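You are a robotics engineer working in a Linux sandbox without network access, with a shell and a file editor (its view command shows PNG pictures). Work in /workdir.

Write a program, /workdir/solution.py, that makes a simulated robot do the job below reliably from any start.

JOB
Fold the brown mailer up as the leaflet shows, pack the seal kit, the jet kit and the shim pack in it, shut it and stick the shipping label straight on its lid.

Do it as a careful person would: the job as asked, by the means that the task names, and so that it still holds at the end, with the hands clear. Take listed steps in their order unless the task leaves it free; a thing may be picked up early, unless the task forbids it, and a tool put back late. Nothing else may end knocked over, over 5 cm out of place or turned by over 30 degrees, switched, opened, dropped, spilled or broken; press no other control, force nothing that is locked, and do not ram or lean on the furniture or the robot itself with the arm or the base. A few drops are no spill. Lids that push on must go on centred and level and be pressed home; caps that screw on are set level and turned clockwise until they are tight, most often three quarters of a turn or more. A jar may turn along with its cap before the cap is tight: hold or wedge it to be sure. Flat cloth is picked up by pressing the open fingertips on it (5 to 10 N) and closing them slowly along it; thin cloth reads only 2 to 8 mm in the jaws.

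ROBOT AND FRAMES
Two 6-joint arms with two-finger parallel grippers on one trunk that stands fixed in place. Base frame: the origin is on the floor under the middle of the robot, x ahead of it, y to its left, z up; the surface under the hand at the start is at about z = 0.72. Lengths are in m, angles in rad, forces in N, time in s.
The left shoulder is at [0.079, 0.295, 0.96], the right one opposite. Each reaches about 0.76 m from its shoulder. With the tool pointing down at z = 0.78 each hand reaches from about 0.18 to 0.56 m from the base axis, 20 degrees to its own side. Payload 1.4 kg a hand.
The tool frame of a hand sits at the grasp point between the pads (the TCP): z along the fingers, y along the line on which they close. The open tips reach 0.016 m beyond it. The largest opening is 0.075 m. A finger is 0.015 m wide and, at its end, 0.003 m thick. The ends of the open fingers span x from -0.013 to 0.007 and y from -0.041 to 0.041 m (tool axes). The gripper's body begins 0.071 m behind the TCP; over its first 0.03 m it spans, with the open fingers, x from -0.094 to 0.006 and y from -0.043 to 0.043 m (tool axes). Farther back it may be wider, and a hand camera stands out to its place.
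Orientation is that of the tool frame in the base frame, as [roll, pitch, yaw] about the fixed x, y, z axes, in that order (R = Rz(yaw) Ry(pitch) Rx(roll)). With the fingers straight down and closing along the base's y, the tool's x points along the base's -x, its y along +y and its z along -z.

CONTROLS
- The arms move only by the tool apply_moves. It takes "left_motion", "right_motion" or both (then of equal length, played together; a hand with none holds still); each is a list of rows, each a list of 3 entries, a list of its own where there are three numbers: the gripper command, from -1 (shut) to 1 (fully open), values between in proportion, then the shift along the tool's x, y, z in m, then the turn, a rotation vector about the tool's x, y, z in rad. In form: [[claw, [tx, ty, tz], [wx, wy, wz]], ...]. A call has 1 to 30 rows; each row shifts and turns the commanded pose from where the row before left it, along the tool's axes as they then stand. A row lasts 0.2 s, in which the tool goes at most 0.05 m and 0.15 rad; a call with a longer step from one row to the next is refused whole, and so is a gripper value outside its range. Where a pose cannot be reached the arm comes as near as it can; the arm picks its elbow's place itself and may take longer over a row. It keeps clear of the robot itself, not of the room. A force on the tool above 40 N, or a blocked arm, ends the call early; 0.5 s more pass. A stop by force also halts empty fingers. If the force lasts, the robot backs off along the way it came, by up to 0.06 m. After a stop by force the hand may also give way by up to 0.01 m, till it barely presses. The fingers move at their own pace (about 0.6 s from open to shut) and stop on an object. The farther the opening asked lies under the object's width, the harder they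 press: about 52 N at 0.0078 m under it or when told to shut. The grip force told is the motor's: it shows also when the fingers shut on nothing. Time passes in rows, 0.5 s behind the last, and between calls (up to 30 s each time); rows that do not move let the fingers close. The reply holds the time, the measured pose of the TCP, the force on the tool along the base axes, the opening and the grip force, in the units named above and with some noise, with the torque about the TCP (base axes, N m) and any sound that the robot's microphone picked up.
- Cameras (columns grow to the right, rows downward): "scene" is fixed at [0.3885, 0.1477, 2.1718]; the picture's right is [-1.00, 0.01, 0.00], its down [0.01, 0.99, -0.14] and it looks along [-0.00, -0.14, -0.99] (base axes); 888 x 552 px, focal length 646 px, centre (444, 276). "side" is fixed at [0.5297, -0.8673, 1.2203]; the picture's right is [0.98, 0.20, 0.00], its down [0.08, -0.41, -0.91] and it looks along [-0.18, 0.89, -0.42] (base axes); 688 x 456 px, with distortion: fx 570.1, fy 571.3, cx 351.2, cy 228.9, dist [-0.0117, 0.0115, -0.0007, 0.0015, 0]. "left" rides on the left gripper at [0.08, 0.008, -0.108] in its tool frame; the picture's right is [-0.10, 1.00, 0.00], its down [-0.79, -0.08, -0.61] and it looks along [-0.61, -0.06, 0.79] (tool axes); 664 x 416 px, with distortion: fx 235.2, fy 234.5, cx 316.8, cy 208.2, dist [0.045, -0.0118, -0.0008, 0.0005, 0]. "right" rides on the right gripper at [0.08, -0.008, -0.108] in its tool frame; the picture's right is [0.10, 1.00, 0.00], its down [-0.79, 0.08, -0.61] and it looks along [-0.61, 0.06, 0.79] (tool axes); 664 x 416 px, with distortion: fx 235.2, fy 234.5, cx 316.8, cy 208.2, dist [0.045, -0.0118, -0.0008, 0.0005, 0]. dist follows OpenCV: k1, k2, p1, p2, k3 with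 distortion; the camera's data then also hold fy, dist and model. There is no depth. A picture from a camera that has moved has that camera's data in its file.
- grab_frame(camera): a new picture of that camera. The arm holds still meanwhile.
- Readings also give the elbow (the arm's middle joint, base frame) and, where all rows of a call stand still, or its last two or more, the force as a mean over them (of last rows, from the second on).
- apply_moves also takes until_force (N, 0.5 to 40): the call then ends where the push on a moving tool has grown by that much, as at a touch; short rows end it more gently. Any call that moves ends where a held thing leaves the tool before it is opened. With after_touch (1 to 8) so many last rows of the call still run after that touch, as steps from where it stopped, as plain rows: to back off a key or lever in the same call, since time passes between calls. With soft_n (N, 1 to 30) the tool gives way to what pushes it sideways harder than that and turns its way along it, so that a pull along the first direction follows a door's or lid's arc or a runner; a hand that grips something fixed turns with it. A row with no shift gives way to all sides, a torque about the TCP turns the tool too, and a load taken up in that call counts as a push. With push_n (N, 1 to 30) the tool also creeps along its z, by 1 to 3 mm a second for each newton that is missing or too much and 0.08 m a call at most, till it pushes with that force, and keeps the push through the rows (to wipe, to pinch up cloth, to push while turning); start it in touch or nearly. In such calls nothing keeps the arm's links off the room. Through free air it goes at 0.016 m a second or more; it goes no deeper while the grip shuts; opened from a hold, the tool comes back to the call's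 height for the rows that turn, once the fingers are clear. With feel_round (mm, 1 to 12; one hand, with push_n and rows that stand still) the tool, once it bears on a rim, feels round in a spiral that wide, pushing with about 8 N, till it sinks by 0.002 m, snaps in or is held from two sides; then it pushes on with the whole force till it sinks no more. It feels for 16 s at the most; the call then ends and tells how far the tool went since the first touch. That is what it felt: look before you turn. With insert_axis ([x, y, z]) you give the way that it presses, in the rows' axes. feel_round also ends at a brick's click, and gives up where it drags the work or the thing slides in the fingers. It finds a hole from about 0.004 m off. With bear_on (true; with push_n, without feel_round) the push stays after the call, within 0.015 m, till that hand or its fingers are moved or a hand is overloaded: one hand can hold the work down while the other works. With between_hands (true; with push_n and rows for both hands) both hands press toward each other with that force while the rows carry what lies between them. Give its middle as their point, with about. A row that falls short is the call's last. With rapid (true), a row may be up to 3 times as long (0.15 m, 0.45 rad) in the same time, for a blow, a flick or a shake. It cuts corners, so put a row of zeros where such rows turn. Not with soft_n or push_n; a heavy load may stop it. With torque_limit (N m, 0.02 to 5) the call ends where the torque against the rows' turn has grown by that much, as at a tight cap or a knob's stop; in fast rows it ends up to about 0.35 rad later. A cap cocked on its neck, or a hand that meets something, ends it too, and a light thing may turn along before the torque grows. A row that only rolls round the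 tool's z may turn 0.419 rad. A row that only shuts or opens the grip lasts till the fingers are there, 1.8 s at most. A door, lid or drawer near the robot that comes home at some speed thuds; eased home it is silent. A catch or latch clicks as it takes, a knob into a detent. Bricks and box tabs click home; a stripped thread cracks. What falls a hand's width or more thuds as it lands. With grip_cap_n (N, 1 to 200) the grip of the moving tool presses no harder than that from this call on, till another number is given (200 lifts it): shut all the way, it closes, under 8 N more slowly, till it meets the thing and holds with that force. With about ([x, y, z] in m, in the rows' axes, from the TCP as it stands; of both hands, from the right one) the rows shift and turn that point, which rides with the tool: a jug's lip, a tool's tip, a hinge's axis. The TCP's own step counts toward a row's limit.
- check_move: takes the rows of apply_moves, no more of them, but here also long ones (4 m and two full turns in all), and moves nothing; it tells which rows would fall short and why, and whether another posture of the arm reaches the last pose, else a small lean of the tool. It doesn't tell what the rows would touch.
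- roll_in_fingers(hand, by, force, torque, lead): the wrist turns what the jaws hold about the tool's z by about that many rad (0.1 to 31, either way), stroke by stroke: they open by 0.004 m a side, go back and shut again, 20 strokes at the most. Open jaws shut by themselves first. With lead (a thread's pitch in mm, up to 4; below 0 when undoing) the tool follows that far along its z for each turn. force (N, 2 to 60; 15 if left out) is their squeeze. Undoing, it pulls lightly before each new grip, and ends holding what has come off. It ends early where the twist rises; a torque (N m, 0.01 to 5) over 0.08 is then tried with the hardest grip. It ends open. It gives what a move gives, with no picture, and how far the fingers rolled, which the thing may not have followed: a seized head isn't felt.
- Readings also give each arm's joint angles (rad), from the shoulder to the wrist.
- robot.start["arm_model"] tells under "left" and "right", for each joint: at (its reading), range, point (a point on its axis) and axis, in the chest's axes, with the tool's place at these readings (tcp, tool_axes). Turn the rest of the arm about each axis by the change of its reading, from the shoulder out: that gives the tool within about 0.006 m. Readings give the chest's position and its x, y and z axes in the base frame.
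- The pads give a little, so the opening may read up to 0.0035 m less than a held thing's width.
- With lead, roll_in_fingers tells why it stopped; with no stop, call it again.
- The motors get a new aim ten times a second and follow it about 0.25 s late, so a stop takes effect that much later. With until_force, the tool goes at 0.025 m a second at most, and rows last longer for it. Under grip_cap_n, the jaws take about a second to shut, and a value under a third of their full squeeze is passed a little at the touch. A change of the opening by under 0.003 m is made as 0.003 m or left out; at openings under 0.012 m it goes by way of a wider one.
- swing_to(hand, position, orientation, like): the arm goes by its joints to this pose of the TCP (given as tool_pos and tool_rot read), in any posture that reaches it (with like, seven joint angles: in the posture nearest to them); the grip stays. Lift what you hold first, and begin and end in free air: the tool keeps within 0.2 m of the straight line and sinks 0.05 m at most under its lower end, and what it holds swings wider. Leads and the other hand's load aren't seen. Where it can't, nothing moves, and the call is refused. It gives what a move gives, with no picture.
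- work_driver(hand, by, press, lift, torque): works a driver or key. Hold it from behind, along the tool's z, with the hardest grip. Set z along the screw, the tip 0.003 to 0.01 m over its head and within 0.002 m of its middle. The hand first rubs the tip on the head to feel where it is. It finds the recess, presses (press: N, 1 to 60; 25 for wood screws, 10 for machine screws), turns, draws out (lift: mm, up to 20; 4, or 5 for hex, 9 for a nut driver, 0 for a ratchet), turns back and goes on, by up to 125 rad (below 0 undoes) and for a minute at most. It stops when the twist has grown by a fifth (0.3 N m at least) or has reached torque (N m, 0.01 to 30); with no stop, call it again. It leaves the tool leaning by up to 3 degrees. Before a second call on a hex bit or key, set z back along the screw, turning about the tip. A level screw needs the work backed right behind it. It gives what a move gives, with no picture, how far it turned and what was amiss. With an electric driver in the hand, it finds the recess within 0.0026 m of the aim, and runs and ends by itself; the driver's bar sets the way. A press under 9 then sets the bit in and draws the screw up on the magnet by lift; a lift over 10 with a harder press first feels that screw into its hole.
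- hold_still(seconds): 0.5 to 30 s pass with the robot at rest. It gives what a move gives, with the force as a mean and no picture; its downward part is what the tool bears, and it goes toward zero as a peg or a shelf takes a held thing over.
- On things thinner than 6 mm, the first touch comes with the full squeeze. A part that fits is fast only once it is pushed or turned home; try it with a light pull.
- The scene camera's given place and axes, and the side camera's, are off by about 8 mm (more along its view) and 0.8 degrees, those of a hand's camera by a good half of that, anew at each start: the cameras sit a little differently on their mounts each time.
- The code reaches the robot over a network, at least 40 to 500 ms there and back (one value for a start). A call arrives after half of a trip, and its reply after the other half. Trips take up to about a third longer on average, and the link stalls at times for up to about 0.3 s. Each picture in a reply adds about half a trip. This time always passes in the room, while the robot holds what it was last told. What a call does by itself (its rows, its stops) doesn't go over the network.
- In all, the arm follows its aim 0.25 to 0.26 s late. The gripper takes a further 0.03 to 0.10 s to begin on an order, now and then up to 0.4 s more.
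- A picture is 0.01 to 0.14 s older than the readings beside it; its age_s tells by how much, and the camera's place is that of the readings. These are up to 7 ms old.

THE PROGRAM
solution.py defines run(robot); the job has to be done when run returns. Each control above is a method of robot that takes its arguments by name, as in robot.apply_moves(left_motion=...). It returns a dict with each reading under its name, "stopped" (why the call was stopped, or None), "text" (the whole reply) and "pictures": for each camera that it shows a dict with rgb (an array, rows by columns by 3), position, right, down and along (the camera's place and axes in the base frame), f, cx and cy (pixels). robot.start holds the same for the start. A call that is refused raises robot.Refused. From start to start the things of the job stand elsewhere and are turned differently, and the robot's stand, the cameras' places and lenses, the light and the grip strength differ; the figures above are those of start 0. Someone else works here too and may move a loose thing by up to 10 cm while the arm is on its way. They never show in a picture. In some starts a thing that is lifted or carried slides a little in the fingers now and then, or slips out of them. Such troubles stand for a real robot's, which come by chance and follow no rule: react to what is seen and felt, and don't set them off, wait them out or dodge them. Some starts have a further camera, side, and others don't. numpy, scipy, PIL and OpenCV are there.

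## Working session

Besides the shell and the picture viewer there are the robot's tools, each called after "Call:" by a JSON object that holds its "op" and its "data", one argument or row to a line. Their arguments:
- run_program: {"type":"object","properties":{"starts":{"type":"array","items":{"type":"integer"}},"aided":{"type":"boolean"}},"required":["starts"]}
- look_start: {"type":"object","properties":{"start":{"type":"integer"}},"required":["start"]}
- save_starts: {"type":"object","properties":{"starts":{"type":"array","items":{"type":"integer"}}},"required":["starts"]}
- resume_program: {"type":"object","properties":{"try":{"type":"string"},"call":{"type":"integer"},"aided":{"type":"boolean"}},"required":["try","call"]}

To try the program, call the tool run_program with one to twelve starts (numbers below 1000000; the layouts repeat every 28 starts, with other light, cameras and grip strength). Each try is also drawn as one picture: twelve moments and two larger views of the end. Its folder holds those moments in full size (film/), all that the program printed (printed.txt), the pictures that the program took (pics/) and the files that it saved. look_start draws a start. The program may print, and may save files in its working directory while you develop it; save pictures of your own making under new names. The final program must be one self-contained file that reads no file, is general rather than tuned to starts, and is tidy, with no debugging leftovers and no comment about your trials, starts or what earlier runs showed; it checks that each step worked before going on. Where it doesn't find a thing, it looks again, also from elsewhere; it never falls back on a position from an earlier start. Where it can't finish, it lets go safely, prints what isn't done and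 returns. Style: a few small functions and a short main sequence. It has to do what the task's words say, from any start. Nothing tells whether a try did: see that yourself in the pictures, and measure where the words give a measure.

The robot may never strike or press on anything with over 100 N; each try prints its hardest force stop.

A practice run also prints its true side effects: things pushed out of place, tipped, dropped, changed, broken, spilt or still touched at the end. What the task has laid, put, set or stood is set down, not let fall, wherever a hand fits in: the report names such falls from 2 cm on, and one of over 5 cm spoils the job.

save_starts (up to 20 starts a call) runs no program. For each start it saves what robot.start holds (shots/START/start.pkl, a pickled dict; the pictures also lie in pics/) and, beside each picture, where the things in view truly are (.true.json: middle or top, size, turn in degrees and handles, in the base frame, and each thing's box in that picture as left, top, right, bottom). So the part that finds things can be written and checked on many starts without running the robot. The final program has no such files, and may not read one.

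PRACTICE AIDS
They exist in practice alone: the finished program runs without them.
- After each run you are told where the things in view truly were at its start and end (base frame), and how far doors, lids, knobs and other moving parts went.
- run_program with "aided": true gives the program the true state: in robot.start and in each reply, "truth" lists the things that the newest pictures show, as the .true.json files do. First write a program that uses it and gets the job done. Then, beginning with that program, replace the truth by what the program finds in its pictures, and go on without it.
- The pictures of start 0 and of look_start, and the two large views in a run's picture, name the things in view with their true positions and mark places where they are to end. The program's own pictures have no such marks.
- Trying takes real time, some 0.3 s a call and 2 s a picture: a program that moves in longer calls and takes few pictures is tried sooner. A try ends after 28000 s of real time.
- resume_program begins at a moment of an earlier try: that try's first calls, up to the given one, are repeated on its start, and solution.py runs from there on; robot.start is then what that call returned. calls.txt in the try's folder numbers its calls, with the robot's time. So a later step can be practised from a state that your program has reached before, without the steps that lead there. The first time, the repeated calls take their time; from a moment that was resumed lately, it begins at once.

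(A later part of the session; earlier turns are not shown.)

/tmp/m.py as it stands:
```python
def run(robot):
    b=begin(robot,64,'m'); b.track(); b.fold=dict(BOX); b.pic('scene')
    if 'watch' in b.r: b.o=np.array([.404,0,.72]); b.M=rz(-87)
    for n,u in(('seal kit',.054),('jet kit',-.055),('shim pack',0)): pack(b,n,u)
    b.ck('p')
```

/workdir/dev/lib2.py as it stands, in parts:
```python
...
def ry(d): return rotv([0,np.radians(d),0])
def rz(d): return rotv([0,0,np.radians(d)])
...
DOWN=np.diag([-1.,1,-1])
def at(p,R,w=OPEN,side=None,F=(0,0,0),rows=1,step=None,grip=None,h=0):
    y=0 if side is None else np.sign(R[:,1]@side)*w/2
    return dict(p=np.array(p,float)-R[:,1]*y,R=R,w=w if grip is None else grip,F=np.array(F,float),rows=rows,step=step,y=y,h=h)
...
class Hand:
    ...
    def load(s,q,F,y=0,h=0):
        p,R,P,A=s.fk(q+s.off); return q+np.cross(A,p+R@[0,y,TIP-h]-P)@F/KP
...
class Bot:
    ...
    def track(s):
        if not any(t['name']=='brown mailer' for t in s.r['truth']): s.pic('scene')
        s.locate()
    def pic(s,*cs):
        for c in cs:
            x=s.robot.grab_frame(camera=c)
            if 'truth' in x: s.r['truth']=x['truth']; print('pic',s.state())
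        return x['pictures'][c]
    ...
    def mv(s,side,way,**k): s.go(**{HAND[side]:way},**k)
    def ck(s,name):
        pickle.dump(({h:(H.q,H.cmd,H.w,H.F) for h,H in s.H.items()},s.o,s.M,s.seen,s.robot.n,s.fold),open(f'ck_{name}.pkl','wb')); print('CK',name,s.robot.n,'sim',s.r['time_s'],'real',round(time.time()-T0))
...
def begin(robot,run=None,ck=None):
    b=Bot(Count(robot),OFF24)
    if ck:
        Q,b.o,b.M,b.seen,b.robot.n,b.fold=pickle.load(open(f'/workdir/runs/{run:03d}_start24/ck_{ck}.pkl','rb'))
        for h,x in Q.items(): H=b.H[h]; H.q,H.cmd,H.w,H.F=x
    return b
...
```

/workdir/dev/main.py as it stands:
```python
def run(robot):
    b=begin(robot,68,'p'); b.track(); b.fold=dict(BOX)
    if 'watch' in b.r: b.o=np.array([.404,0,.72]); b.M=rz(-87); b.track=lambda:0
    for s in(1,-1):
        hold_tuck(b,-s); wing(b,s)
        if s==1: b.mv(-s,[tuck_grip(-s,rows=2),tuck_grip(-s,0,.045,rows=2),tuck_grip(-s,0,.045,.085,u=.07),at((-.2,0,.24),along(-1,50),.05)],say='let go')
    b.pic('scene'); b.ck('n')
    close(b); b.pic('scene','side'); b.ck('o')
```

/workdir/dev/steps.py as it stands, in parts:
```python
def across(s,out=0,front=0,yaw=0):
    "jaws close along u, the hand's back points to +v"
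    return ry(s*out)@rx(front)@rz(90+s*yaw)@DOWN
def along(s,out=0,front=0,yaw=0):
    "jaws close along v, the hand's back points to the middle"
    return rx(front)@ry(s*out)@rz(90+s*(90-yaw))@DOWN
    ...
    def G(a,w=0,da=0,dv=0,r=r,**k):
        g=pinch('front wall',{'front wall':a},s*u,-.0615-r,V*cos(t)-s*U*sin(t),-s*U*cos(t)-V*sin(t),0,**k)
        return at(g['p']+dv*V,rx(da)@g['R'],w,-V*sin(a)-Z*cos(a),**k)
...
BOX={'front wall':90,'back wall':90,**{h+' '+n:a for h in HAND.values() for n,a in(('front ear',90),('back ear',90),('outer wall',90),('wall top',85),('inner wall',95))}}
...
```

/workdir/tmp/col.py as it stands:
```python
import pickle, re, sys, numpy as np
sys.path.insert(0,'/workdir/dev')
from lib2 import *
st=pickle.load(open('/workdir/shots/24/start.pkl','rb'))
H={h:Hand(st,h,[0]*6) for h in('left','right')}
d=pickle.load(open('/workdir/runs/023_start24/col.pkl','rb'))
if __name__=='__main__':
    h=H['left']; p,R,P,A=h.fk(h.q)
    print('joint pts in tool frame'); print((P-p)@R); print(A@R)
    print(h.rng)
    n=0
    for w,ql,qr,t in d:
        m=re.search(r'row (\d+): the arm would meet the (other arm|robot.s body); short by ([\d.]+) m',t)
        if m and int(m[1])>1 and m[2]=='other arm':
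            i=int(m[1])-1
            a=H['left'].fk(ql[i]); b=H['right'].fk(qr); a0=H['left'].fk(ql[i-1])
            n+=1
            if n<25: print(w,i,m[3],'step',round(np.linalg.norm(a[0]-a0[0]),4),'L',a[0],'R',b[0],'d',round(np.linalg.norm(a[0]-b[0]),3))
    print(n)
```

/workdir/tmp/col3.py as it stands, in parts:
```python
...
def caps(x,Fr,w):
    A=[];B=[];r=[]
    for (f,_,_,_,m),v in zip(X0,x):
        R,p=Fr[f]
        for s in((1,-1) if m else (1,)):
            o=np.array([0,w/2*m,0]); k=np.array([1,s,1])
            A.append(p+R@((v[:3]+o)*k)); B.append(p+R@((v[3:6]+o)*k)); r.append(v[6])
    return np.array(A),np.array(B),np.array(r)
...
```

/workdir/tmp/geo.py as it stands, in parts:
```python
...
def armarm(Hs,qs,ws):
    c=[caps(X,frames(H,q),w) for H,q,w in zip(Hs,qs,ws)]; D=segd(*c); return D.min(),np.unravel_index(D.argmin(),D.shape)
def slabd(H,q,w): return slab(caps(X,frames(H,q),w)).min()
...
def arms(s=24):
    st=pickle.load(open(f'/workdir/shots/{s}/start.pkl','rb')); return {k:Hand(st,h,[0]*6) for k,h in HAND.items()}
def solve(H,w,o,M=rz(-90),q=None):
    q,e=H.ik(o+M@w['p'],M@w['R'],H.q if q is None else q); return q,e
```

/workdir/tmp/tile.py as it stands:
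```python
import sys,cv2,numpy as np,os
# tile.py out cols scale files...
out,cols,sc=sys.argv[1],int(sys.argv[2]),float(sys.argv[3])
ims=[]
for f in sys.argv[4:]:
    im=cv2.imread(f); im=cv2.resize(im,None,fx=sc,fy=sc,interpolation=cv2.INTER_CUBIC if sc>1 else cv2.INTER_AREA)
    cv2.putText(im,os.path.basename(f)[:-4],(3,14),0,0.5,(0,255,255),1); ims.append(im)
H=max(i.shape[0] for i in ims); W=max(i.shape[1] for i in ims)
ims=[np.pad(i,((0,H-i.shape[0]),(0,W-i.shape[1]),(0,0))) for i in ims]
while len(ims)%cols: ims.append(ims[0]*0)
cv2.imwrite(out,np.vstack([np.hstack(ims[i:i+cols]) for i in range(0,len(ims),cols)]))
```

Call:
{"op": "resume_program", "data": {
  "try": "068_start24",
  "call": 146,
  "aided": true
}}

```text
start 24: the program ran to its end; ended at 468 s after 24 calls; force stops 0; side effects: none; picture: runs/069_start24/film.png
truly, at the start (base frame, m): brown mailer middle [0.377, -0.019, 0.721], turned -99.0 degrees; seal kit middle [0.435, 0.419, 0.74], turned -98.0 degrees; brown mailer inside top [0.381, -0.02, 0.723], turned -99.0 degrees; jet kit middle [0.593, 0.397, 0.74], turned -98.0 degrees; shim pack middle [0.514, 0.408, 0.74], turned -98.0 degrees; shipping label middle [0.529, -0.328, 0.795], turned -68.0 degrees; label feeder middle [0.564, -0.314, 0.757], turned -68.0 degrees; brown mailer right inner wall middle [0.344, -0.233, 0.721], turned to 0.0 degrees (shut 90.0, open 0.0); brown mailer right wall top middle [0.35, -0.195, 0.721], turned to 0.0 degrees (shut 90.0, open 0.0); brown mailer right outer wall middle [0.356, -0.157, 0.721], turned to 0.0 degrees (shut 90.0, open 0.0); brown mailer right back ear middle [0.452, -0.16, 0.721], turned to 0.0 degrees (shut 90.0, open 0.0); brown mailer right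 lid wing middle [0.55, -0.166, 0.721], turned to 0.0 degrees (shut 90.0, open 0.0); brown mailer right front ear middle [0.263, -0.131, 0.721], turned to -0.0 degrees (shut 90.0, open 0.0); parts order board middle [0.512, 0.398, 0.734], turned 172.0 degrees; brown mailer left inner wall middle [0.41, 0.194, 0.721], turned to 0.0 degrees (shut 90.0, open 0.0)
truly, at the end (base frame, m): brown mailer middle [0.415, -0.029, 0.721], turned -87.0 degrees; seal kit middle [0.435, 0.42, 0.74], turned -98.0 degrees; brown mailer inside top [0.419, -0.028, 0.723], turned -87.0 degrees; jet kit middle [0.418, 0.027, 0.731], turned -177.0 degrees; shim pack middle [0.417, -0.03, 0.731], turned -177.0 degrees; shipping label middle [0.529, -0.328, 0.795], turned -68.0 degrees; brown mailer lid middle [0.415, -0.029, 0.79], turned to 91.1 degrees (shut 90.0, open 0.0); brown mailer left wall top middle [0.41, 0.071, 0.793], turned to 85.9 degrees (shut 90.0, open 0.0); brown mailer front wall middle [0.353, -0.032, 0.757], turned to 89.3 degrees (shut 90.0, open 0.0); brown mailer tuck flap middle [0.356, -0.032, 0.756], turned to 88.5 degrees (shut 90.0, open 0.0); brown mailer back wall middle [0.476, -0.025, 0.757], turned to 91.1 degrees (shut 90.0, open 0.0); brown mailer left lid wing middle [0.411, 0.064, 0.764], turned to 89.2 degrees (shut 90.0, open 0.0); brown mailer left inner wall middle [0.41, 0.068, 0.758], turned to 93.5 degrees (shut 90.0, open 0.0); brown mailer right wall top middle [0.42, -0.129, 0.793], turned to 77.4 degrees (shut 90.0, open 0.0); brown mailer left outer wall middle [0.409, 0.075, 0.757], turned to 89.6 degrees (shut 90.0, open 0.0); brown mailer right front ear middle [0.386, -0.13, 0.756], turned to 89.6 degrees (shut 90.0, open 0.0)
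truly, parts that move: brown mailer right inner wall turns from 90 (shut) to 0 (open) degrees: 0 at the start, 0 to 101.8 on the way, 101.8 at the end; brown mailer right wall top turns from 90 (shut) to 0 (open) degrees: 0 at the start, 0 to 77.7 on the way, 77.4 at the end; brown mailer right outer wall turns from 90 (shut) to 0 (open) degrees: 0 at the start, 0 to 89.7 on the way, 89.7 at the end; brown mailer right back ear turns from 90 (shut) to 0 (open) degrees: 0 at the start, 0 to 89.6 on the way, 89.6 at the end; brown mailer right lid wing turns from 90 (shut) to 0 (open) degrees: 0 at the start, -1.4 to 150.5 on the way, 88.8 at the end; brown mailer right front ear turns from 90 (shut) to 0 (open) degrees: -0 at the start, -0 to 89.6 on the way, 89.6 at the end; brown mailer left inner wall turns from 90 (shut) to 0 (open) degrees: 0 at the start, 0 to 93.5 on the way, 93.5 at the end; brown mailer left lid wing turns from 90 (shut) to 0 (open) degrees: 0.1 at the start, 0.1 to 150.4 on the way, 89.2 at the end
tuck l -29,61,237 e 1,-1,-0 F -1,0,9 w2 M-1,0,1/0/0
behind r 141,103,141 e 1,-1,-1 F -0,-6,0 w52 M-1,0,1/0/0
sweep r 91,38,140 e -4,-3,-2 F 1,-3,-1 w52 M-1,-2,1/-1/0 rlw=100 tf=-2
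in r 47,36,144 e -8,-6,2 F 1,1,1 w52 M-1,-2,2/-1/0 rlw=137
squeeze r 50,51,143 e -5,-6,1 F -2,-4,0 w34 M4,3,2/5/0 rlw=150 LID=-2
off r 170,42,146 e -0,1,4 F -1,-2,0 w52 M57,-2,13/-2/6 rlw=87 tf=0 riw=102 LID=1
let go l -198,2,238 e 2,2,-2 F 0,5,1 w50 M39,2,1/-1/0 rlw=84
tuck r 31,59,234 e 1,-2,-3 F 1,-1,5 w2 M0,1,1/0/0
behind l -139,106,146 e 1,2,4 F -0,-5,0 w50 M0,1,1/0/0
sweep l -89,40,143 e 6,-2,1 F -2,1,0 w53 M1,-0,2/1/0 llw=98
in l -45,38,147 e 10,-3,5 F -1,0,0 w52 M-1,-1,2/0/0 llw=132 tf=-1
squeeze l -48,54,147 e 7,-3,5 F 2,-4,0 w34 M-6,0,2/-4/0 llw=150 LID=-2
off l -168,41,139 e 2,-0,-3 F 0,6,-1 w52 M-3,-5,2/-1/0 tf=0 llw=84
pic M-3,-5,2/-1/0
CK n 160 sim 448.5 real 221
turn r 29,15,202 e -1,-2,-2 F 1,-1,6 w2 M-0,-7,6/2/4 tf=77 LID=2
open r 6,-15,171 e 6,8,10 F 4,-2,4 w30 M-8,-2,1/0/0 tf=92 LID=11
down r 4,-64,119 e 4,4,3 F 0,-2,4 w30 l -143,58,179 e 2,0,2 F 1,-2,-1 w0 M-10,4,1/0/0 tf=94 LID=45 rlw=88 llw=88
land l -24,42,99 e 1,5,2 F 1,4,3 w0 M-10,4,1/0/0 tf=92
tuck in r 9,-64,83 e 9,-10,-13 F 0,-4,2 w30 l -26,42,91 e -1,5,-5 F 1,1,5 w0 M-10,7,1/1/0 tf=108 LID=58
enter r 7,-62,58 e 7,1,-3 F -1,-2,-1 w30 l -29,44,82 e -4,13,-4 F 1,3,7 w0 M-10,7,1/1/0 tf=113 LID=70
shut r 19,-92,140 e -1,0,-1 F -2,1,-2 w30 l -31,41,72 e -6,14,-2 F -1,1,16 w0 M-10,7,1/1/0 LID=91 tf=88
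off l -25,27,151 e -0,-0,-3 F 1,1,-3 w0 M-9,7,1/1/0
pic M-9,7,1/1/0
pic M-9,7,1/1/0
CK o 170 sim 467.2 real 270
```

View /workdir/runs/069_start24/film.png

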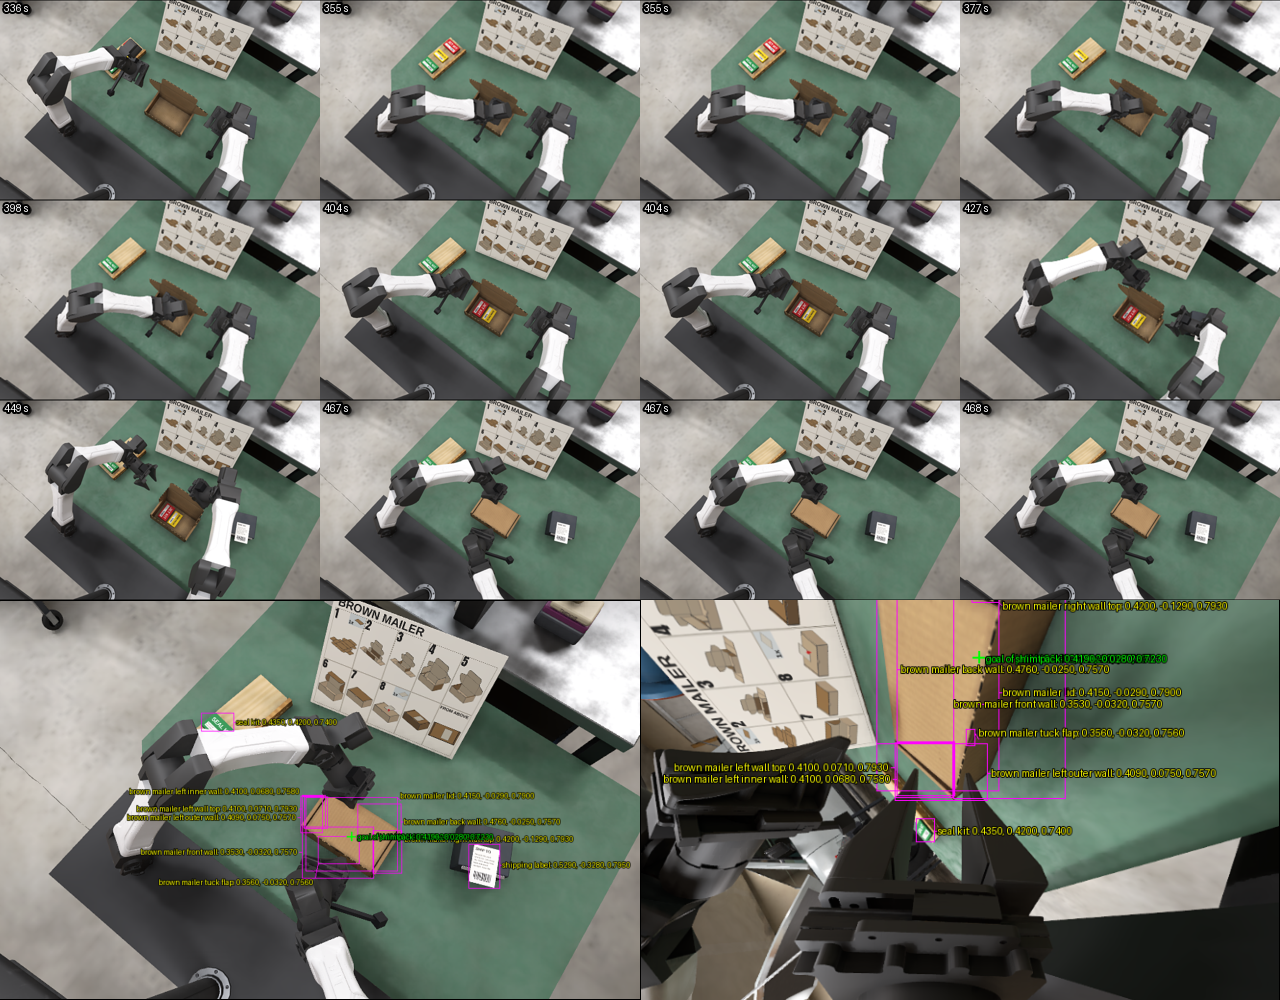

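```bash
cd /workdir
sed -n '/^def run/,$p' runs/042_start24/solution.py; cat runs/042_start24/printed.txt; ls runs/042_start24/pics
```

```text
def run(robot):
    b=begin(robot); b.o=np.array([0,0,TABLE]); b.M=np.eye(3); print(time.strftime('%X'))
    b.state=lambda:''
    rail=np.array([.503,.339,.016]); R=rz(-8)@ry(-8)@DOWN
    b.mv(-1,[at(rail+.08*Z,R,.03),at(rail,R,.03),at(rail,R,0,rows=4)],say='rail'); look(b,'parts order board')
    b.mv(-1,[at(rail+(0,.04,0),R,0,F=(0,8,0),rows=6)],say='pull'); look(b,'parts order board','shim pack')
    b.mv(-1,[at(rail,R,0,rows=4),at(rail,R,.03,rows=3),at(rail+.1*Z,R,.03)],say='back'); look(b,'parts order board','shim pack')
    M=rz(22); c=np.array([.529,-.328,.075]); G=lambda p:ry(p-90)@rz(90)@DOWN
    L=lambda d,z,w,p=25,**k:at(c+M@[d,0,z],M@G(p),w,**k)
    b.mv(1,[L(-.07,.12,.03,30),L(-.075,.02,.03),L(-.031,0,.03,step=.015)],say='label'); b.pic('right','side')
    b.mv(1,[L(-.031,0,0,rows=4)],say='pinch'); look(b,'shipping label')
    b.mv(1,[L(-.04,.015,0,step=.005),L(-.06,.07,0)],say='lift'); b.pic('right','side'); look(b,'shipping label')
    M2=rz(-9); c2=np.array([.377,-.019,.003])+M2@[.12,0,0]
    P=lambda d,z,w,p=35,**k:at(c2+M2@[d,0,z],M2@G(p),w,**k)
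    b.mv(1,[P(-.031,.14,0),P(-.02,.07,0)],say='over'); b.pic('side'); look(b,'shipping label')
    b.mv(1,[P(-.02,.04,0,step=.01),P(-.028,.02,0,step=.008),P(-.031,.003,0,step=.008)],say='lay'); b.pic('side','right'); look(b,'shipping label')
    b.mv(1,[P(-.031,.006,.012,rows=3),P(-.08,.012,.012,step=.008)],say='slide'); b.pic('side','right'); look(b,'shipping label')
    R=ry(-15)@DOWN; f=np.array([.564,-.314,.04])
    b.mv(1,[P(-.08,.15,0),at(f+M@[0,.09,.1],M@R,0),at(f+M@[0,.08,0],M@R,0),at(f+M@[0,.03,0],M@R,0,F=M@[0,-8,0],step=.01)],say='push'); look(b,'label feeder')
    b.mv(1,[at(f+M@[0,.09,0],M@R,0),at(f+M@[0,.09,.1],M@R,0)],say='off'); b.pic('scene'); look(b,'label feeder','shipping label'); print(time.strftime('%X'))
11:49:57
rail l 505,341,18 e 2,2,2 F -0,-0,0 w12 
    parts or [0.512, 0.398, 0.734] 172.0 0 [0.72, 0.748] real 11.4 sim 5.0
pull l 502,407,19 e -1,28,3 F -4,-1,-2 w12 
    shim pac [0.511, 0.47, 0.742] -97.0 1 [0.733, 0.751]    parts or [0.51, 0.46, 0.735] 173.0 1 [0.72, 0.751] real 17.9 sim 7.1
back l 500,341,112 e -3,2,-4 F 1,1,-2 w30 
    shim pac [0.512, 0.429, 0.74] -98.0 0 [0.732, 0.748]    parts or [0.511, 0.419, 0.734] 172.0 0 [0.72, 0.748] real 25.9 sim 10.2
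label r 500,-339,77 e -1,0,2 F -2,0,1 w30 
pic 
pic 
pinch r 499,-339,75 e -2,0,0 F -3,-0,2 w0 
    shipping [0.53, -0.328, 0.802] -68.0 0 [0.795, 0.808] real 45.5 sim 18.1
lift r 474,-350,144 e 1,0,-1 F 2,1,-4 w0 
pic 
pic 
    shipping [0.5, -0.339, 0.853] -68.0 32 [0.83, 0.876] real 57.1 sim 20.0
over r 474,-35,74 e -1,-1,1 F -2,-1,2 w0 
pic 
    shipping [0.495, -0.037, 0.779] -98.0 42 [0.75, 0.808] real 71.4 sim 23.9
lay r 465,-33,7 e 0,-0,1 F -1,-1,-0 w0 
pic 
pic 
    shipping [0.496, -0.038, 0.732] -98.0 0 [0.723, 0.741] real 90.0 sim 26.9
slide r 417,-26,12 e 1,-0,-3 F 2,1,-2 w12 
pic 
pic 
    shipping [0.446, -0.032, 0.732] -99.0 15 [0.723, 0.741] real 108.3 sim 30.1
push r 543,-261,46 e -10,26,6 F -2,14,1 w0 
    label fe [0.564, -0.314, 0.757] -68.0 0 [0.72, 0.795] real 132.2 sim 36.1
off r 527,-231,134 e -3,-0,-6 F -6,-1,-2 w0 
pic 
    shipping [0.534, -0.223, 0.833] -157.0 90 [0.782, 0.884]    label fe [0.564, -0.314, 0.757] -68.0 0 [0.72, 0.795] real 141.7 sim 38.3
11:52:18
000_left.json
000_left.png
000_right.json
000_right.png
000_scene.json
000_scene.png
000_side.json
000_side.png
012_right.json
012_right.png
013_side.json
013_side.png
018_right.json
018_right.png
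019_side.json
019_side.png
023_side.json
023_side.png
026_side.json
026_side.png
027_right.json
027_right.png
031_side.json
031_side.png
032_right.json
032_right.png
038_scene.json
038_scene.png
```

```bash
cd /workdir && P=runs/042_start24/pics; python3 tmp/tile.py tmp/o.png 3 0.65 $P/012_right.png $P/013_side.png $P/018_right.png $P/019_side.png $P/023_side.png $P/026_side.png $P/027_right.png $P/031_side.png $P/032_right.png
```

```text
(no output)
```

View /workdir/tmp/o.png

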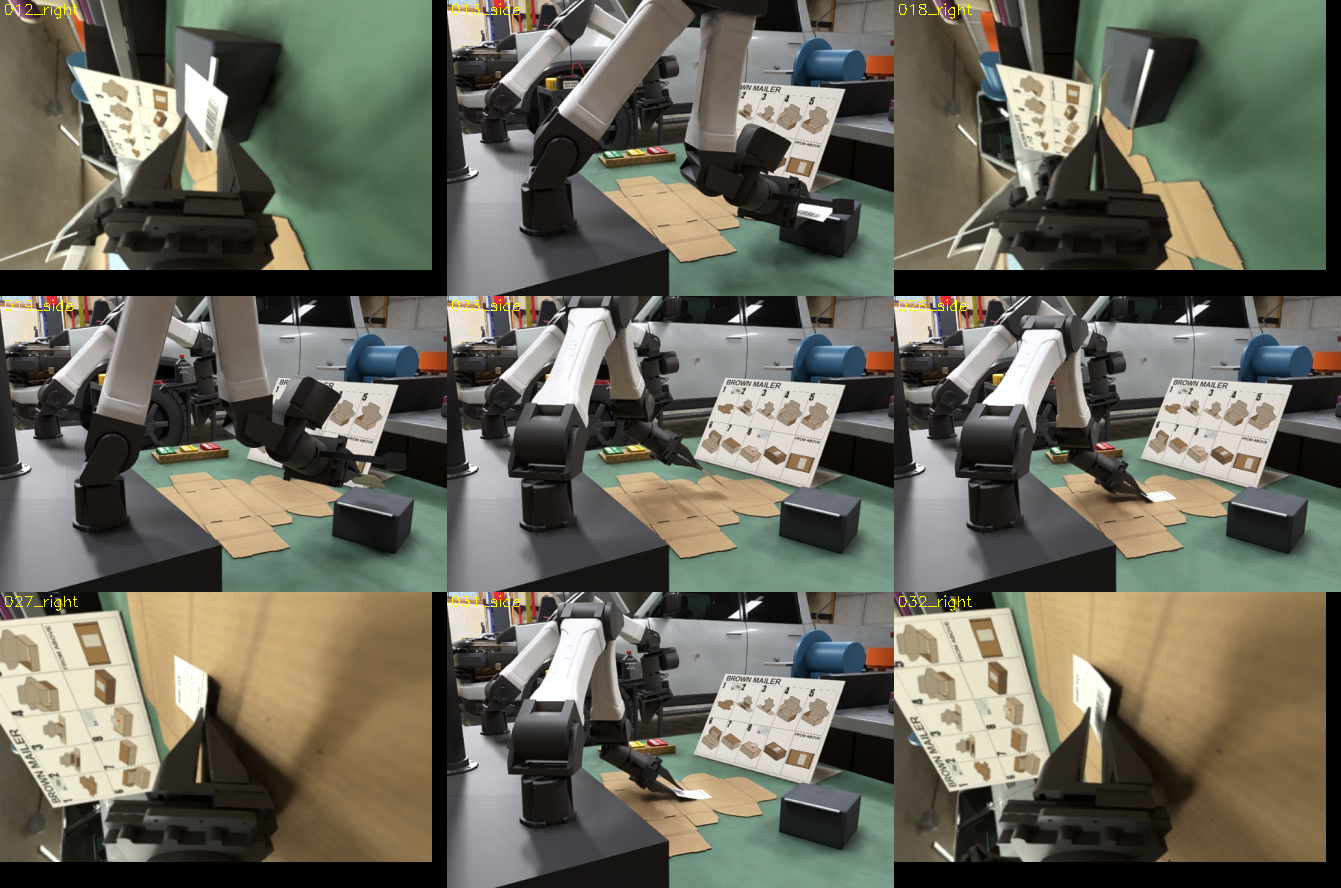

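```bash
cd /workdir && cat >> dev/steps.py <<'E'
def lab(b):
    if 'watch' in b.r: return
    t=[t for t in b.r['truth'] if t['name']=='shipping label']
    if t: t=t[0]; print('   label',1000*b.M.T@(t['centre']-b.o),t['yaw'],t['tilt'],t['foot_top_z'])
def label(b,u=.02,top=.0725):
    t=[t for t in b.r['truth'] if t['name']=='shipping label'][0]; M=rz(t['yaw']+90); c=np.array(t['centre']); G=lambda p:ry(p-90)@rz(90)@DOWN
    L=lambda d,z,w,p=25,**k:at(c+M@[d,0,z],M@G(p),w,**k)
    b.mv(1,[L(-.07,.1,.03,30),L(-.07,.02,.03),L(-.033,0,.03,step=.012),L(-.033,0,.03,rows=3),L(-.033,0,0,rows=4)],world=True,say='pinch',grip_cap_n=200)
    b.mv(1,[L(-.04,.015,0,step=.005),L(-.06,.08,0)],world=True,say='lift'); lab(b)
    P=lambda v,z,w=0,p=22,**k:at((u,v,top+z),rz(90)@G(p),w,**k)
    b.mv(1,[P(-.028,.08),P(-.026,.05),P(-.026,.05,rows=3)],say='over'); lab(b)
    b.mv(1,[P(-.030,.025,step=.008),P(-.033,.004,step=.006),P(-.033,.004,rows=3)],say='lay'); lab(b); b.pic('side')
    Q=lambda v,z=0,N=0,w=.025,du=0,**k:at((u+du,v,top+z),across(-1,5,0),w,F=-N*Z,**k)
    b.mv(-1,[Q(.035,.06),Q(.035,.015),Q(.035,0,step=.008),Q(.035,0,8,rows=3),Q(.035,.01,rows=2),Q(.018,.01),Q(.018,0,rows=2),Q(.018,0,8,rows=3),Q(.018,.01,rows=2),Q(0,.01),Q(0,rows=2),Q(0,0,14,rows=3)],say='press'); lab(b)
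    b.mv(1,[P(-.033,.006,.01,rows=3),P(-.06,.006,.01,step=.005),P(-.06,.006,.01,rows=3)],say='slide'); lab(b)
    b.mv(1,[P(-.09,.006,.01,step=.01),P(-.1,.04,.01)],say='slide'); lab(b); b.pic('side')
    b.mv(-1,[Q(0,rows=3),Q(0,.02,step=.01),Q(0,.05,du=-.08),Q(0,.012,du=-.08),Q(0,du=-.08,step=.008),Q(0,0,15,du=-.08)],say='hold'); lab(b)
    W=lambda v,z=0,N=0,w=0,T=0,**k:at((u,v,top+z),across(1,10,15),w,F=-N*Z+T*V,**k)
    b.mv(1,[W(0,.06),W(.035,.015),W(.035,step=.008),W(.035,0,6),W(-.041,0,6,T=-5,step=.008),W(-.041,0,6,T=-5,rows=2),W(-.041,rows=2),W(-.041,.06)],say='wipe'); lab(b)
    b.mv(-1,[Q(0,du=-.08,rows=3),Q(0,.08,du=-.15)],say='off'); b.pic('side','scene'); lab(b)
E
dev/mk <<'E'
def run(robot):
    b=begin(robot,69,'o'); b.pic('scene'); b.track(); b.fold={**BOX,'lid':90,'tuck flap':90,'left lid wing':90,'right lid wing':90}
    if 'watch' in b.r: b.o=np.array([.415,-.029,.72]); b.M=rz(-87)
    b.mv(-1,[at((-.15,0,.18),across(-1,10,10),.025)]); b.mv(1,[at((.15,-.08,.2),across(1,10,40),.03)])
    label(b); b.ck('q')
E
```

```text
['lay r 420,-74,193 e ', 'pic M-12,-37,1/-12/0', '']
['run:374', 'label:363', 'mv:135', 'go:87', 'plan:58'] RuntimeError('left cannot reach [ 0.451  -0.0471  0.8525] 0.0394557374767272 [0.6566 1.1725 0.4649 1.3563 1.4884 0.6175]')
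lay r/11 fing:fw=4@8
lay slab (16, 7, 8) of 11
mock time 24 calls 6
```

```bash
cd /workdir && sed -i 's/P=lambda v,z,w=0,p=22/P=lambda v,z,w=0,p=33/; s/Q=lambda v,z=0,N=0,w=.025,du=0,\*\*k:at((u+du,v,top+z),across(-1,5,0),w/Q=lambda v,z=0,N=0,w=0,du=0,**k:at((u+du,v,top+z),across(-1,30,5),w/' dev/steps.py && cp dev/main.py /tmp/m.py && dev/mk < /tmp/m.py
```

```text
press arm-arm (-3, 28, 7, 5) of 29
slide arm-arm (-2, 0, 7, 5) of 12
slide slab (24, 8, 9) of 12
slide arm-arm (12, 0, 7, 5) of 6
slide slab (-3, 3, 10) of 6
mock time 53 calls 13
```

```bash
cd /workdir && sed -i 's/P=lambda v,z,w=0,p=33/P=lambda v,z,w=0,p=36/; s/across(-1,30,5),w/along(-1,30),w/; s/P(-.06,.006,.01,step=.005),P(-.06,.006,.01,rows=3)/P(-.055,.006,.01,40,step=.005),P(-.055,.006,.01,40,rows=3)/; s/P(-.09,.006,.01,step=.01),P(-.1,.04,.01)/P(-.07,.006,.01,50,step=.01),P(-.07,.05,.01,50)/' dev/steps.py && cp dev/main.py /tmp/m.py && dev/mk < /tmp/m.py
```

```text
press arm-arm (-11, 35, 8, 5) of 36
slide arm-arm (-11, 0, 8, 5) of 11
slide arm-arm (0, 1, 8, 5) of 4
hold arm-arm (12, 0, 8, 5) of 15
wipe arm-arm (8, 5, 10, 8) of 35
mock time 55 calls 14
```

```bash
cd /workdir && cat tmp/col3.py | head -40; cat tmp/col4.py | head -30; python3 -c "
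import numpy as np; np.set_printoptions(suppress=True,precision=3,linewidth=200); print(np.load('tmp/caps.npy'))"
```

```text
"""fit capsule model of the controller's arm-arm check"""
from col import *
from scipy.optimize import least_squares
def frames(H,q):
    R=np.eye(3); t=np.zeros(3); o=[]
    for i in range(6):
        Ri=rotv(H.ax[i]*(q[i]-H.at[i])); t=t+R@(H.pt[i]-Ri@H.pt[i]); R=R@Ri; o.append((R,t))
    p,Rt,P,A=H.fk(q); c5=p+Rt@[-.044,0,-.1663]
    F5=np.c_[A[4],np.cross(A[5],A[4]),A[5]]          # link 5: x = j5 axis, z = j6 axis (up the hand)
    F4=np.c_[A[4],A[3],np.cross(A[4],A[3])]          # link 4
    e=(P[3]-P[2]); e-=A[3]*(e@A[3]); e/=np.linalg.norm(e); F3=np.c_[e,A[3],np.cross(e,A[3])]
    e=(P[2]-P[1]); e-=A[3]*(e@A[3]); e/=np.linalg.norm(e); F2=np.c_[e,A[3],np.cross(e,A[3])]
    ce=P[2]+A[3]*((P[3]-P[2])@A[3])
    return [(Rt,p),(F5,c5),(F4,c5),(F3,P[3]),(F2,ce)]
# frame, a, b, r, mirror(finger)
X0=[(0,[-.002,.002,.012],[-.01,.012,-.06],.008,1),(0,[-.006,.002,.008],[-.06,.012,-.05],.008,1),
    (0,[-.02,-.025,-.085],[-.02,.025,-.085],.025,0),(0,[-.075,-.025,-.08],[-.075,.025,-.08],.025,0),
    (0,[-.044,0,-.10],[-.044,0,-.12],.02,0),(0,[.0,0,-.12],[.08,0,-.12],.015,0),
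    (1,[-.015,0,0],[.015,0,0],.03,0),(2,[.045,0,0],[.07,0,0],.032,0),(2,[0,-.02,.074],[0,.02,.074],.033,0),(2,[.05,0,0],[.03,0,.07],.02,0),
    (3,[0,0,0],[-.25,0,0],.035,0),(4,[0,0,0],[-.26,0,0],.04,0)]
x0=np.array([[*a,*b,r] for f,a,b,r,m in X0])
def caps(x,Fr,w):
    A=[];B=[];r=[]
    for (f,_,_,_,m),v in zip(X0,x):
        R,p=Fr[f]
        for s in((1,-1) if m else (1,)):
            o=np.array([0,w/2*m,0]); k=np.array([1,s,1])
            A.append(p+R@((v[:3]+o)*k)); B.append(p+R@((v[3:6]+o)*k)); r.append(v[6])
    return np.array(A),np.array(B),np.array(r)
def segd(a,b):
    p,d1=a[0][:,None],(a[1]-a[0])[:,None]; q,d2=b[0][None],(b[1]-b[0])[None]; r=p-q
    A=(d1*d1).sum(-1); E=(d2*d2).sum(-1); F=(d2*r).sum(-1); C=(d1*r).sum(-1); B=(d1*d2).sum(-1)
    s=np.clip((B*F-C*E)/(A*E-B*B+1e-12),0,1); t=np.clip((B*s+F)/E,0,1); s=np.clip((B*t-C)/A,0,1)
    return np.linalg.norm(r+s[...,None]*d1-t[...,None]*d2,axis=-1)-a[2][:,None]-b[2][None]
if __name__=='__main__':
    h=H['left']; Fr=frames(h,h.q); P=h.fk(h.q)[2]; print('j4 in link4',(P[3]-Fr[2][1])@Fr[2][0],'j5',(P[4]-Fr[2][1])@Fr[2][0])
    X0[8]=(2,[(P[3]-Fr[2][1])@Fr[2][0]][0]+[0,-.02,0],[(P[3]-Fr[2][1])@Fr[2][0]][0]+[0,.02,0],.035,0); x0[8,:3]=X0[8][1]; x0[8,3:6]=X0[8][2]
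    S=[]
    for w,ql,qr,t in d:
        m=re.search(r'row (\d+): the arm would meet the (other arm|robot.s body); short by ([\d.]+) m',t)
from col3 import *
x=np.load('/workdir/tmp/caps.npy'); h=H['left']
def slab(c):
    t=np.linspace(0,1,9)[:,None,None]; P=c[0]+(c[1]-c[0])*t
    dx=P[...,0]-.15; dz=P[...,2]-.82
    D=np.where((dx<0)&(dz<0),np.maximum(dx,dz),np.hypot(np.maximum(dx,0),np.maximum(dz,0))).min(0)-c[2]
    return D[:-1]
if __name__=='__main__':
  o=[]
  for w,ql,qr,t in d:
    m=re.search(r'row (\d+): the arm would meet the (other arm|robot.s body); short by ([\d.]+) m',t)
    if m and int(m[1])>1 and m[2]!='other arm':
        i=int(m[1])-1; st_=np.linalg.norm(h.fk(ql[i])[0]-h.fk(ql[i-1])[0]); f=min(1,float(m[3])/st_); q=ql[i]+(ql[i-1]-ql[i])*f
        D=slab(caps(x,frames(h,q),w)); o.append((int(D.argmin()),round(D.min()*1000),m[3],h.fk(q)[0].round(2)))
  from itertools import groupby
  for k,g in groupby(sorted(o,key=lambda a:a[:2]),key=lambda x:x[0]): print(k,[x[1] for x in g])
  print([a for a in o if a[1]>45][:10])
[[-0.003  0.002  0.007 -0.021  0.027 -0.074  0.001]
 [-0.005  0.002  0.007 -0.059  0.024 -0.065  0.001]
 [-0.026 -0.017 -0.091 -0.02   0.028 -0.081  0.021]
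 [-0.085 -0.048 -0.074 -0.094  0.017 -0.085  0.005]
 [-0.044  0.001 -0.1   -0.041  0.002 -0.12   0.014]
 [ 0.001  0.008 -0.12   0.093 -0.001 -0.119  0.003]
 [-0.06   0.006 -0.007  0.023  0.005 -0.013  0.039]
 [ 0.046  0.005 -0.     0.065 -0.008  0.002  0.03 ]
 [ 0.001 -0.019  0.076  0.007  0.023  0.071  0.026]
 [ 0.049 -0.    -0.     0.028 -0.001  0.069  0.016]
 [-0.002  0.016  0.003 -0.247 -0.029  0.023  0.041]
 [-0.001  0.016 -0.003 -0.259 -0.009 -0.     0.047]]
```

```bash
cd /workdir && python3 - <<'E'
import sys; sys.path[:0]=['tmp','dev']
from geo import *
exec(open('dev/steps.py').read())
A=arms()
G=lambda p:ry(p-90)@rz(90)@DOWN
for o in(np.array([.415,-.029,.72]),np.array([.42,0.01,.72])):
 for p in(30,36):
  for flip in(0,180):
   qr,e=solve(A[1],at((.02,-.033,.077),rz(90)@G(p)@rz(flip)),o)
   print(o,p,flip,round(e,3),qr,round(slabd(A[1],qr,0)*1000))
   if e>1e-3: continue
   res=[]
   for l in(10,20,30,45,60):
    for f in(-15,0,15):
      for yaw in(0,45,90):
        ql,e=solve(A[-1],at((.02,.005,.0725),along(-1,l,f,yaw)),o)
        e2=solve(A[-1],at((.02,.04,.10),along(-1,l,f,yaw)),o)[1]
        if max(e,e2)<1e-3: d,i=armarm([A[-1],A[1]],[ql,qr],[0,0.01]); res.append((round(d*1000),l,f,yaw))
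   print(sorted(res)[::-1][:8])
E
```

```text
[ 0.415 -0.029  0.72 ] 30 0 0.0 [ 1.0633  0.6443  2.2804 -0.483   2.4293 -0.8385] 33
[(42, 60, -15, 45), (42, 45, -15, 45), (41, 20, 0, 90), (40, 60, 0, 45), (39, 60, -15, 0), (39, 45, 0, 45), (39, 45, -15, 0), (39, 30, 0, 45)]
[ 0.415 -0.029  0.72 ] 30 180 0.031 [ 0.8998  0.5486  2.6258 -0.8556  2.3161  2.0295] 27
[ 0.415 -0.029  0.72 ] 36 0 0.0 [ 1.0367  0.592   2.2347 -0.2964  2.3411 -0.7885] 49
[(41, 60, -15, 45), (41, 45, -15, 45), (39, 60, 0, 45), (38, 60, -15, 0), (38, 45, 0, 45), (38, 45, -15, 0), (38, 30, -15, 0), (35, 30, 0, 45)]
[ 0.415 -0.029  0.72 ] 36 180 0.045 [ 0.8689  0.4563  2.5828 -0.6244  2.2367  2.0295] 42
[0.42 0.01 0.72] 30 0 0.0 [ 1.1022  0.716   2.0988 -0.3372  2.4539 -0.7915] 39
[(45, 30, -15, 90), (43, 10, 0, 90), (42, 60, -15, 45), (42, 45, -15, 45), (41, 20, 0, 90), (40, 60, 0, 45), (39, 60, -15, 0), (39, 45, 0, 45)]
[0.42 0.01 0.72] 30 180 0.051 [ 0.9671  0.5854  2.4732 -0.6944  2.3644  2.0295] 34
[0.42 0.01 0.72] 36 0 0.0 [ 1.0777  0.6752  2.0511 -0.1623  2.3641 -0.7406] 56
[(44, 30, -15, 90), (41, 60, -15, 45), (41, 45, -15, 45), (39, 60, 0, 45), (38, 60, -15, 0), (38, 45, 0, 45), (38, 45, -15, 0), (38, 30, -15, 0)]
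[0.42 0.01 0.72] 36 180 0.066 [ 0.938   0.5138  2.4294 -0.4853  2.2814  2.0295] 49
```

```bash
cd /workdir && sed -i 's/along(-1,30),w/along(-1,35,0,45),w/; s/at((u,v,top+z),across(1,10,15),w,F/at((u,v,top+z),along(1,25,0,45),w,F/' dev/steps.py && cp dev/main.py /tmp/m.py && dev/mk < /tmp/m.py
```

```text
press arm-arm (11, 28, 1, 3) of 30
slide arm-arm (20, 0, 8, 5) of 11
mock time 52 calls 13
```

Call:
{"op": "resume_program", "data": {
  "try": "069_start24",
  "call": 170,
  "aided": true
}}

```text
start 24: the program ran to its end; ended at 515 s after 18 calls; force stops 0; side effects: none; picture: runs/070_start24/film.png
truly, at the start (base frame, m): brown mailer middle [0.377, -0.019, 0.721], turned -99.0 degrees; seal kit middle [0.435, 0.419, 0.74], turned -98.0 degrees; brown mailer inside top [0.381, -0.02, 0.723], turned -99.0 degrees; jet kit middle [0.593, 0.397, 0.74], turned -98.0 degrees; shim pack middle [0.514, 0.408, 0.74], turned -98.0 degrees; shipping label middle [0.529, -0.328, 0.795], turned -68.0 degrees; label feeder middle [0.564, -0.314, 0.757], turned -68.0 degrees; brown mailer right inner wall middle [0.344, -0.233, 0.721], turned to 0.0 degrees (shut 90.0, open 0.0); brown mailer right wall top middle [0.35, -0.195, 0.721], turned to 0.0 degrees (shut 90.0, open 0.0); brown mailer right outer wall middle [0.356, -0.157, 0.721], turned to 0.0 degrees (shut 90.0, open 0.0); brown mailer right back ear middle [0.452, -0.16, 0.721], turned to 0.0 degrees (shut 90.0, open 0.0); brown mailer right lid wing middle [0.55, -0.166, 0.721], turned to 0.0 degrees (shut 90.0, open 0.0); brown mailer right front ear middle [0.263, -0.131, 0.721], turned to -0.0 degrees (shut 90.0, open 0.0); parts order board middle [0.512, 0.398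, 0.734], turned 172.0 degrees; brown mailer left inner wall middle [0.41, 0.194, 0.721], turned to 0.0 degrees (shut 90.0, open 0.0)
truly, at the end (base frame, m): brown mailer middle [0.409, -0.029, 0.721], turned -89.0 degrees; seal kit middle [0.435, 0.42, 0.74], turned -98.0 degrees; brown mailer inside top [0.413, -0.029, 0.723], turned -89.0 degrees; jet kit middle [0.414, 0.026, 0.731], turned -180.0 degrees; shim pack middle [0.411, -0.031, 0.731], turned -179.0 degrees; shipping label middle [0.407, -0.052, 0.792], turned -88.0 degrees; brown mailer lid middle [0.409, -0.029, 0.79], turned to 91.2 degrees (shut 90.0, open 0.0); brown mailer left wall top middle [0.408, 0.071, 0.793], turned to 85.9 degrees (shut 90.0, open 0.0); brown mailer right wall top middle [0.41, -0.129, 0.793], turned to 77.4 degrees (shut 90.0, open 0.0); brown mailer front wall middle [0.347, -0.03, 0.757], turned to 89.3 degrees (shut 90.0, open 0.0); brown mailer tuck flap middle [0.35, -0.03, 0.756], turned to 88.5 degrees (shut 90.0, open 0.0); brown mailer right lid wing middle [0.411, -0.122, 0.764], turned to 89.2 degrees (shut 90.0, open 0.0); brown mailer left lid wing middle [0.409, 0.063, 0.764], turned to 89.2 degrees (shut 90.0, open 0.0); brown mailer right inner wall middle [0.41, -0.126, 0.759], turned to 101.8 degrees (shut 90.0, open 0.0); brown mailer left outer wall middle [0.408, 0.074, 0.757], turned to 89.6 degrees (shut 90.0, open 0.0); brown mailer left inner wall middle [0.408, 0.067, 0.758], turned to 93.5 degrees (shut 90.0, open 0.0)
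truly, parts that move: brown mailer right inner wall turns from 90 (shut) to 0 (open) degrees: 0 at the start, 0 to 101.8 on the way, 101.8 at the end; brown mailer right wall top turns from 90 (shut) to 0 (open) degrees: 0 at the start, 0 to 77.7 on the way, 77.4 at the end; brown mailer right outer wall turns from 90 (shut) to 0 (open) degrees: 0 at the start, 0 to 89.7 on the way, 89.7 at the end; brown mailer right back ear turns from 90 (shut) to 0 (open) degrees: 0 at the start, 0 to 89.6 on the way, 89.6 at the end; brown mailer right lid wing turns from 90 (shut) to 0 (open) degrees: 0 at the start, -1.4 to 150.5 on the way, 89.2 at the end; brown mailer right front ear turns from 90 (shut) to 0 (open) degrees: -0 at the start, -0 to 89.6 on the way, 89.6 at the end; brown mailer left inner wall turns from 90 (shut) to 0 (open) degrees: 0 at the start, 0 to 93.5 on the way, 93.5 at the end; brown mailer left lid wing turns from 90 (shut) to 0 (open) degrees: 0.1 at the start, 0.1 to 150.4 on the way, 89.2 at the end
pic M-9,7,1/1/0
pinch r 315,66,76 e -0,-1,1 F -0,-2,2 w0 M0,0,1/0/0
lift r 324,43,154 e 0,2,-1 F 0,2,-3 w0 M0,0,1/0/0
   label [313.1821  71.7076 143.    ] -68.0 30 [0.841, 0.885]
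over r 20,-27,123 e 0,-1,1 F 0,0,2 w0 M0,0,1/0/0
   label [ 22.8115  -4.1996 106.    ] -86.0 42 [0.797, 0.856]
lay r 19,-32,78 e -1,1,1 F -0,1,1 w0 M0,0,1/0/0
   label [22.0745  0.8459 81.    ] -86.0 3 [0.792, 0.811]
pic M0,0,1/0/0
press l 19,-2,71 e -1,-2,-2 F 1,2,14 w0 M-0,-1,1/0/0
   label [22.0222 -0.1528 80.    ] -86.0 2 [0.791, 0.809]
slide r 21,-54,77 e 1,1,-2 F 0,0,-0 w10 M-0,-1,1/0/0
   label [21.8652 -3.1487 72.    ] -86.0 2 [0.79, 0.795]
slide r 21,-72,120 e 1,-2,-3 F -2,1,-2 w10 M-0,-1,1/0/0
   label [21.8652 -3.1487 72.    ] -86.0 2 [0.79, 0.795]
pic M-0,-1,1/0/0
hold l -61,-2,69 e -1,-2,-3 F -0,-0,14 w0 M-0,-1,1/0/0
   label [21.8652 -3.1487 72.    ] -86.0 2 [0.79, 0.795]
wipe r 22,-40,130 e 2,1,-3 F -3,6,-1 w0 M-0,-6,1/-2/0
   label [22.5498 -9.1928 72.    ] -88.0 2 [0.79, 0.795]
off l -128,-2,149 e 2,-2,-4 F 0,-3,-2 w0 M-0,-6,1/-2/0
pic M-0,-6,1/-2/0
pic M-0,-6,1/-2/0
   label [22.5498 -9.1928 72.    ] -88.0 2 [0.79, 0.795]
CK q 188 sim 514.2 real 287
```

```bash
cd /workdir && P=runs/070_start24/pics; ls $P; python3 - <<'E'
import cv2,glob,numpy as np
fs=sorted(glob.glob('/workdir/runs/070_start24/pics/*_side.png'))
ims=[cv2.resize(cv2.imread(f)[150:370,200:500],None,fx=1.5,fy=1.5,interpolation=cv2.INTER_CUBIC) for f in fs[-3:]]
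cv2.imwrite('/workdir/tmp/o.png',np.hstack(ims))
E
```

```text
221_side.json
221_side.png
222_scene.json
222_scene.png
229_side.json
229_side.png
234_side.json
234_side.png
239_side.json
239_side.png
240_scene.json
240_scene.png
```

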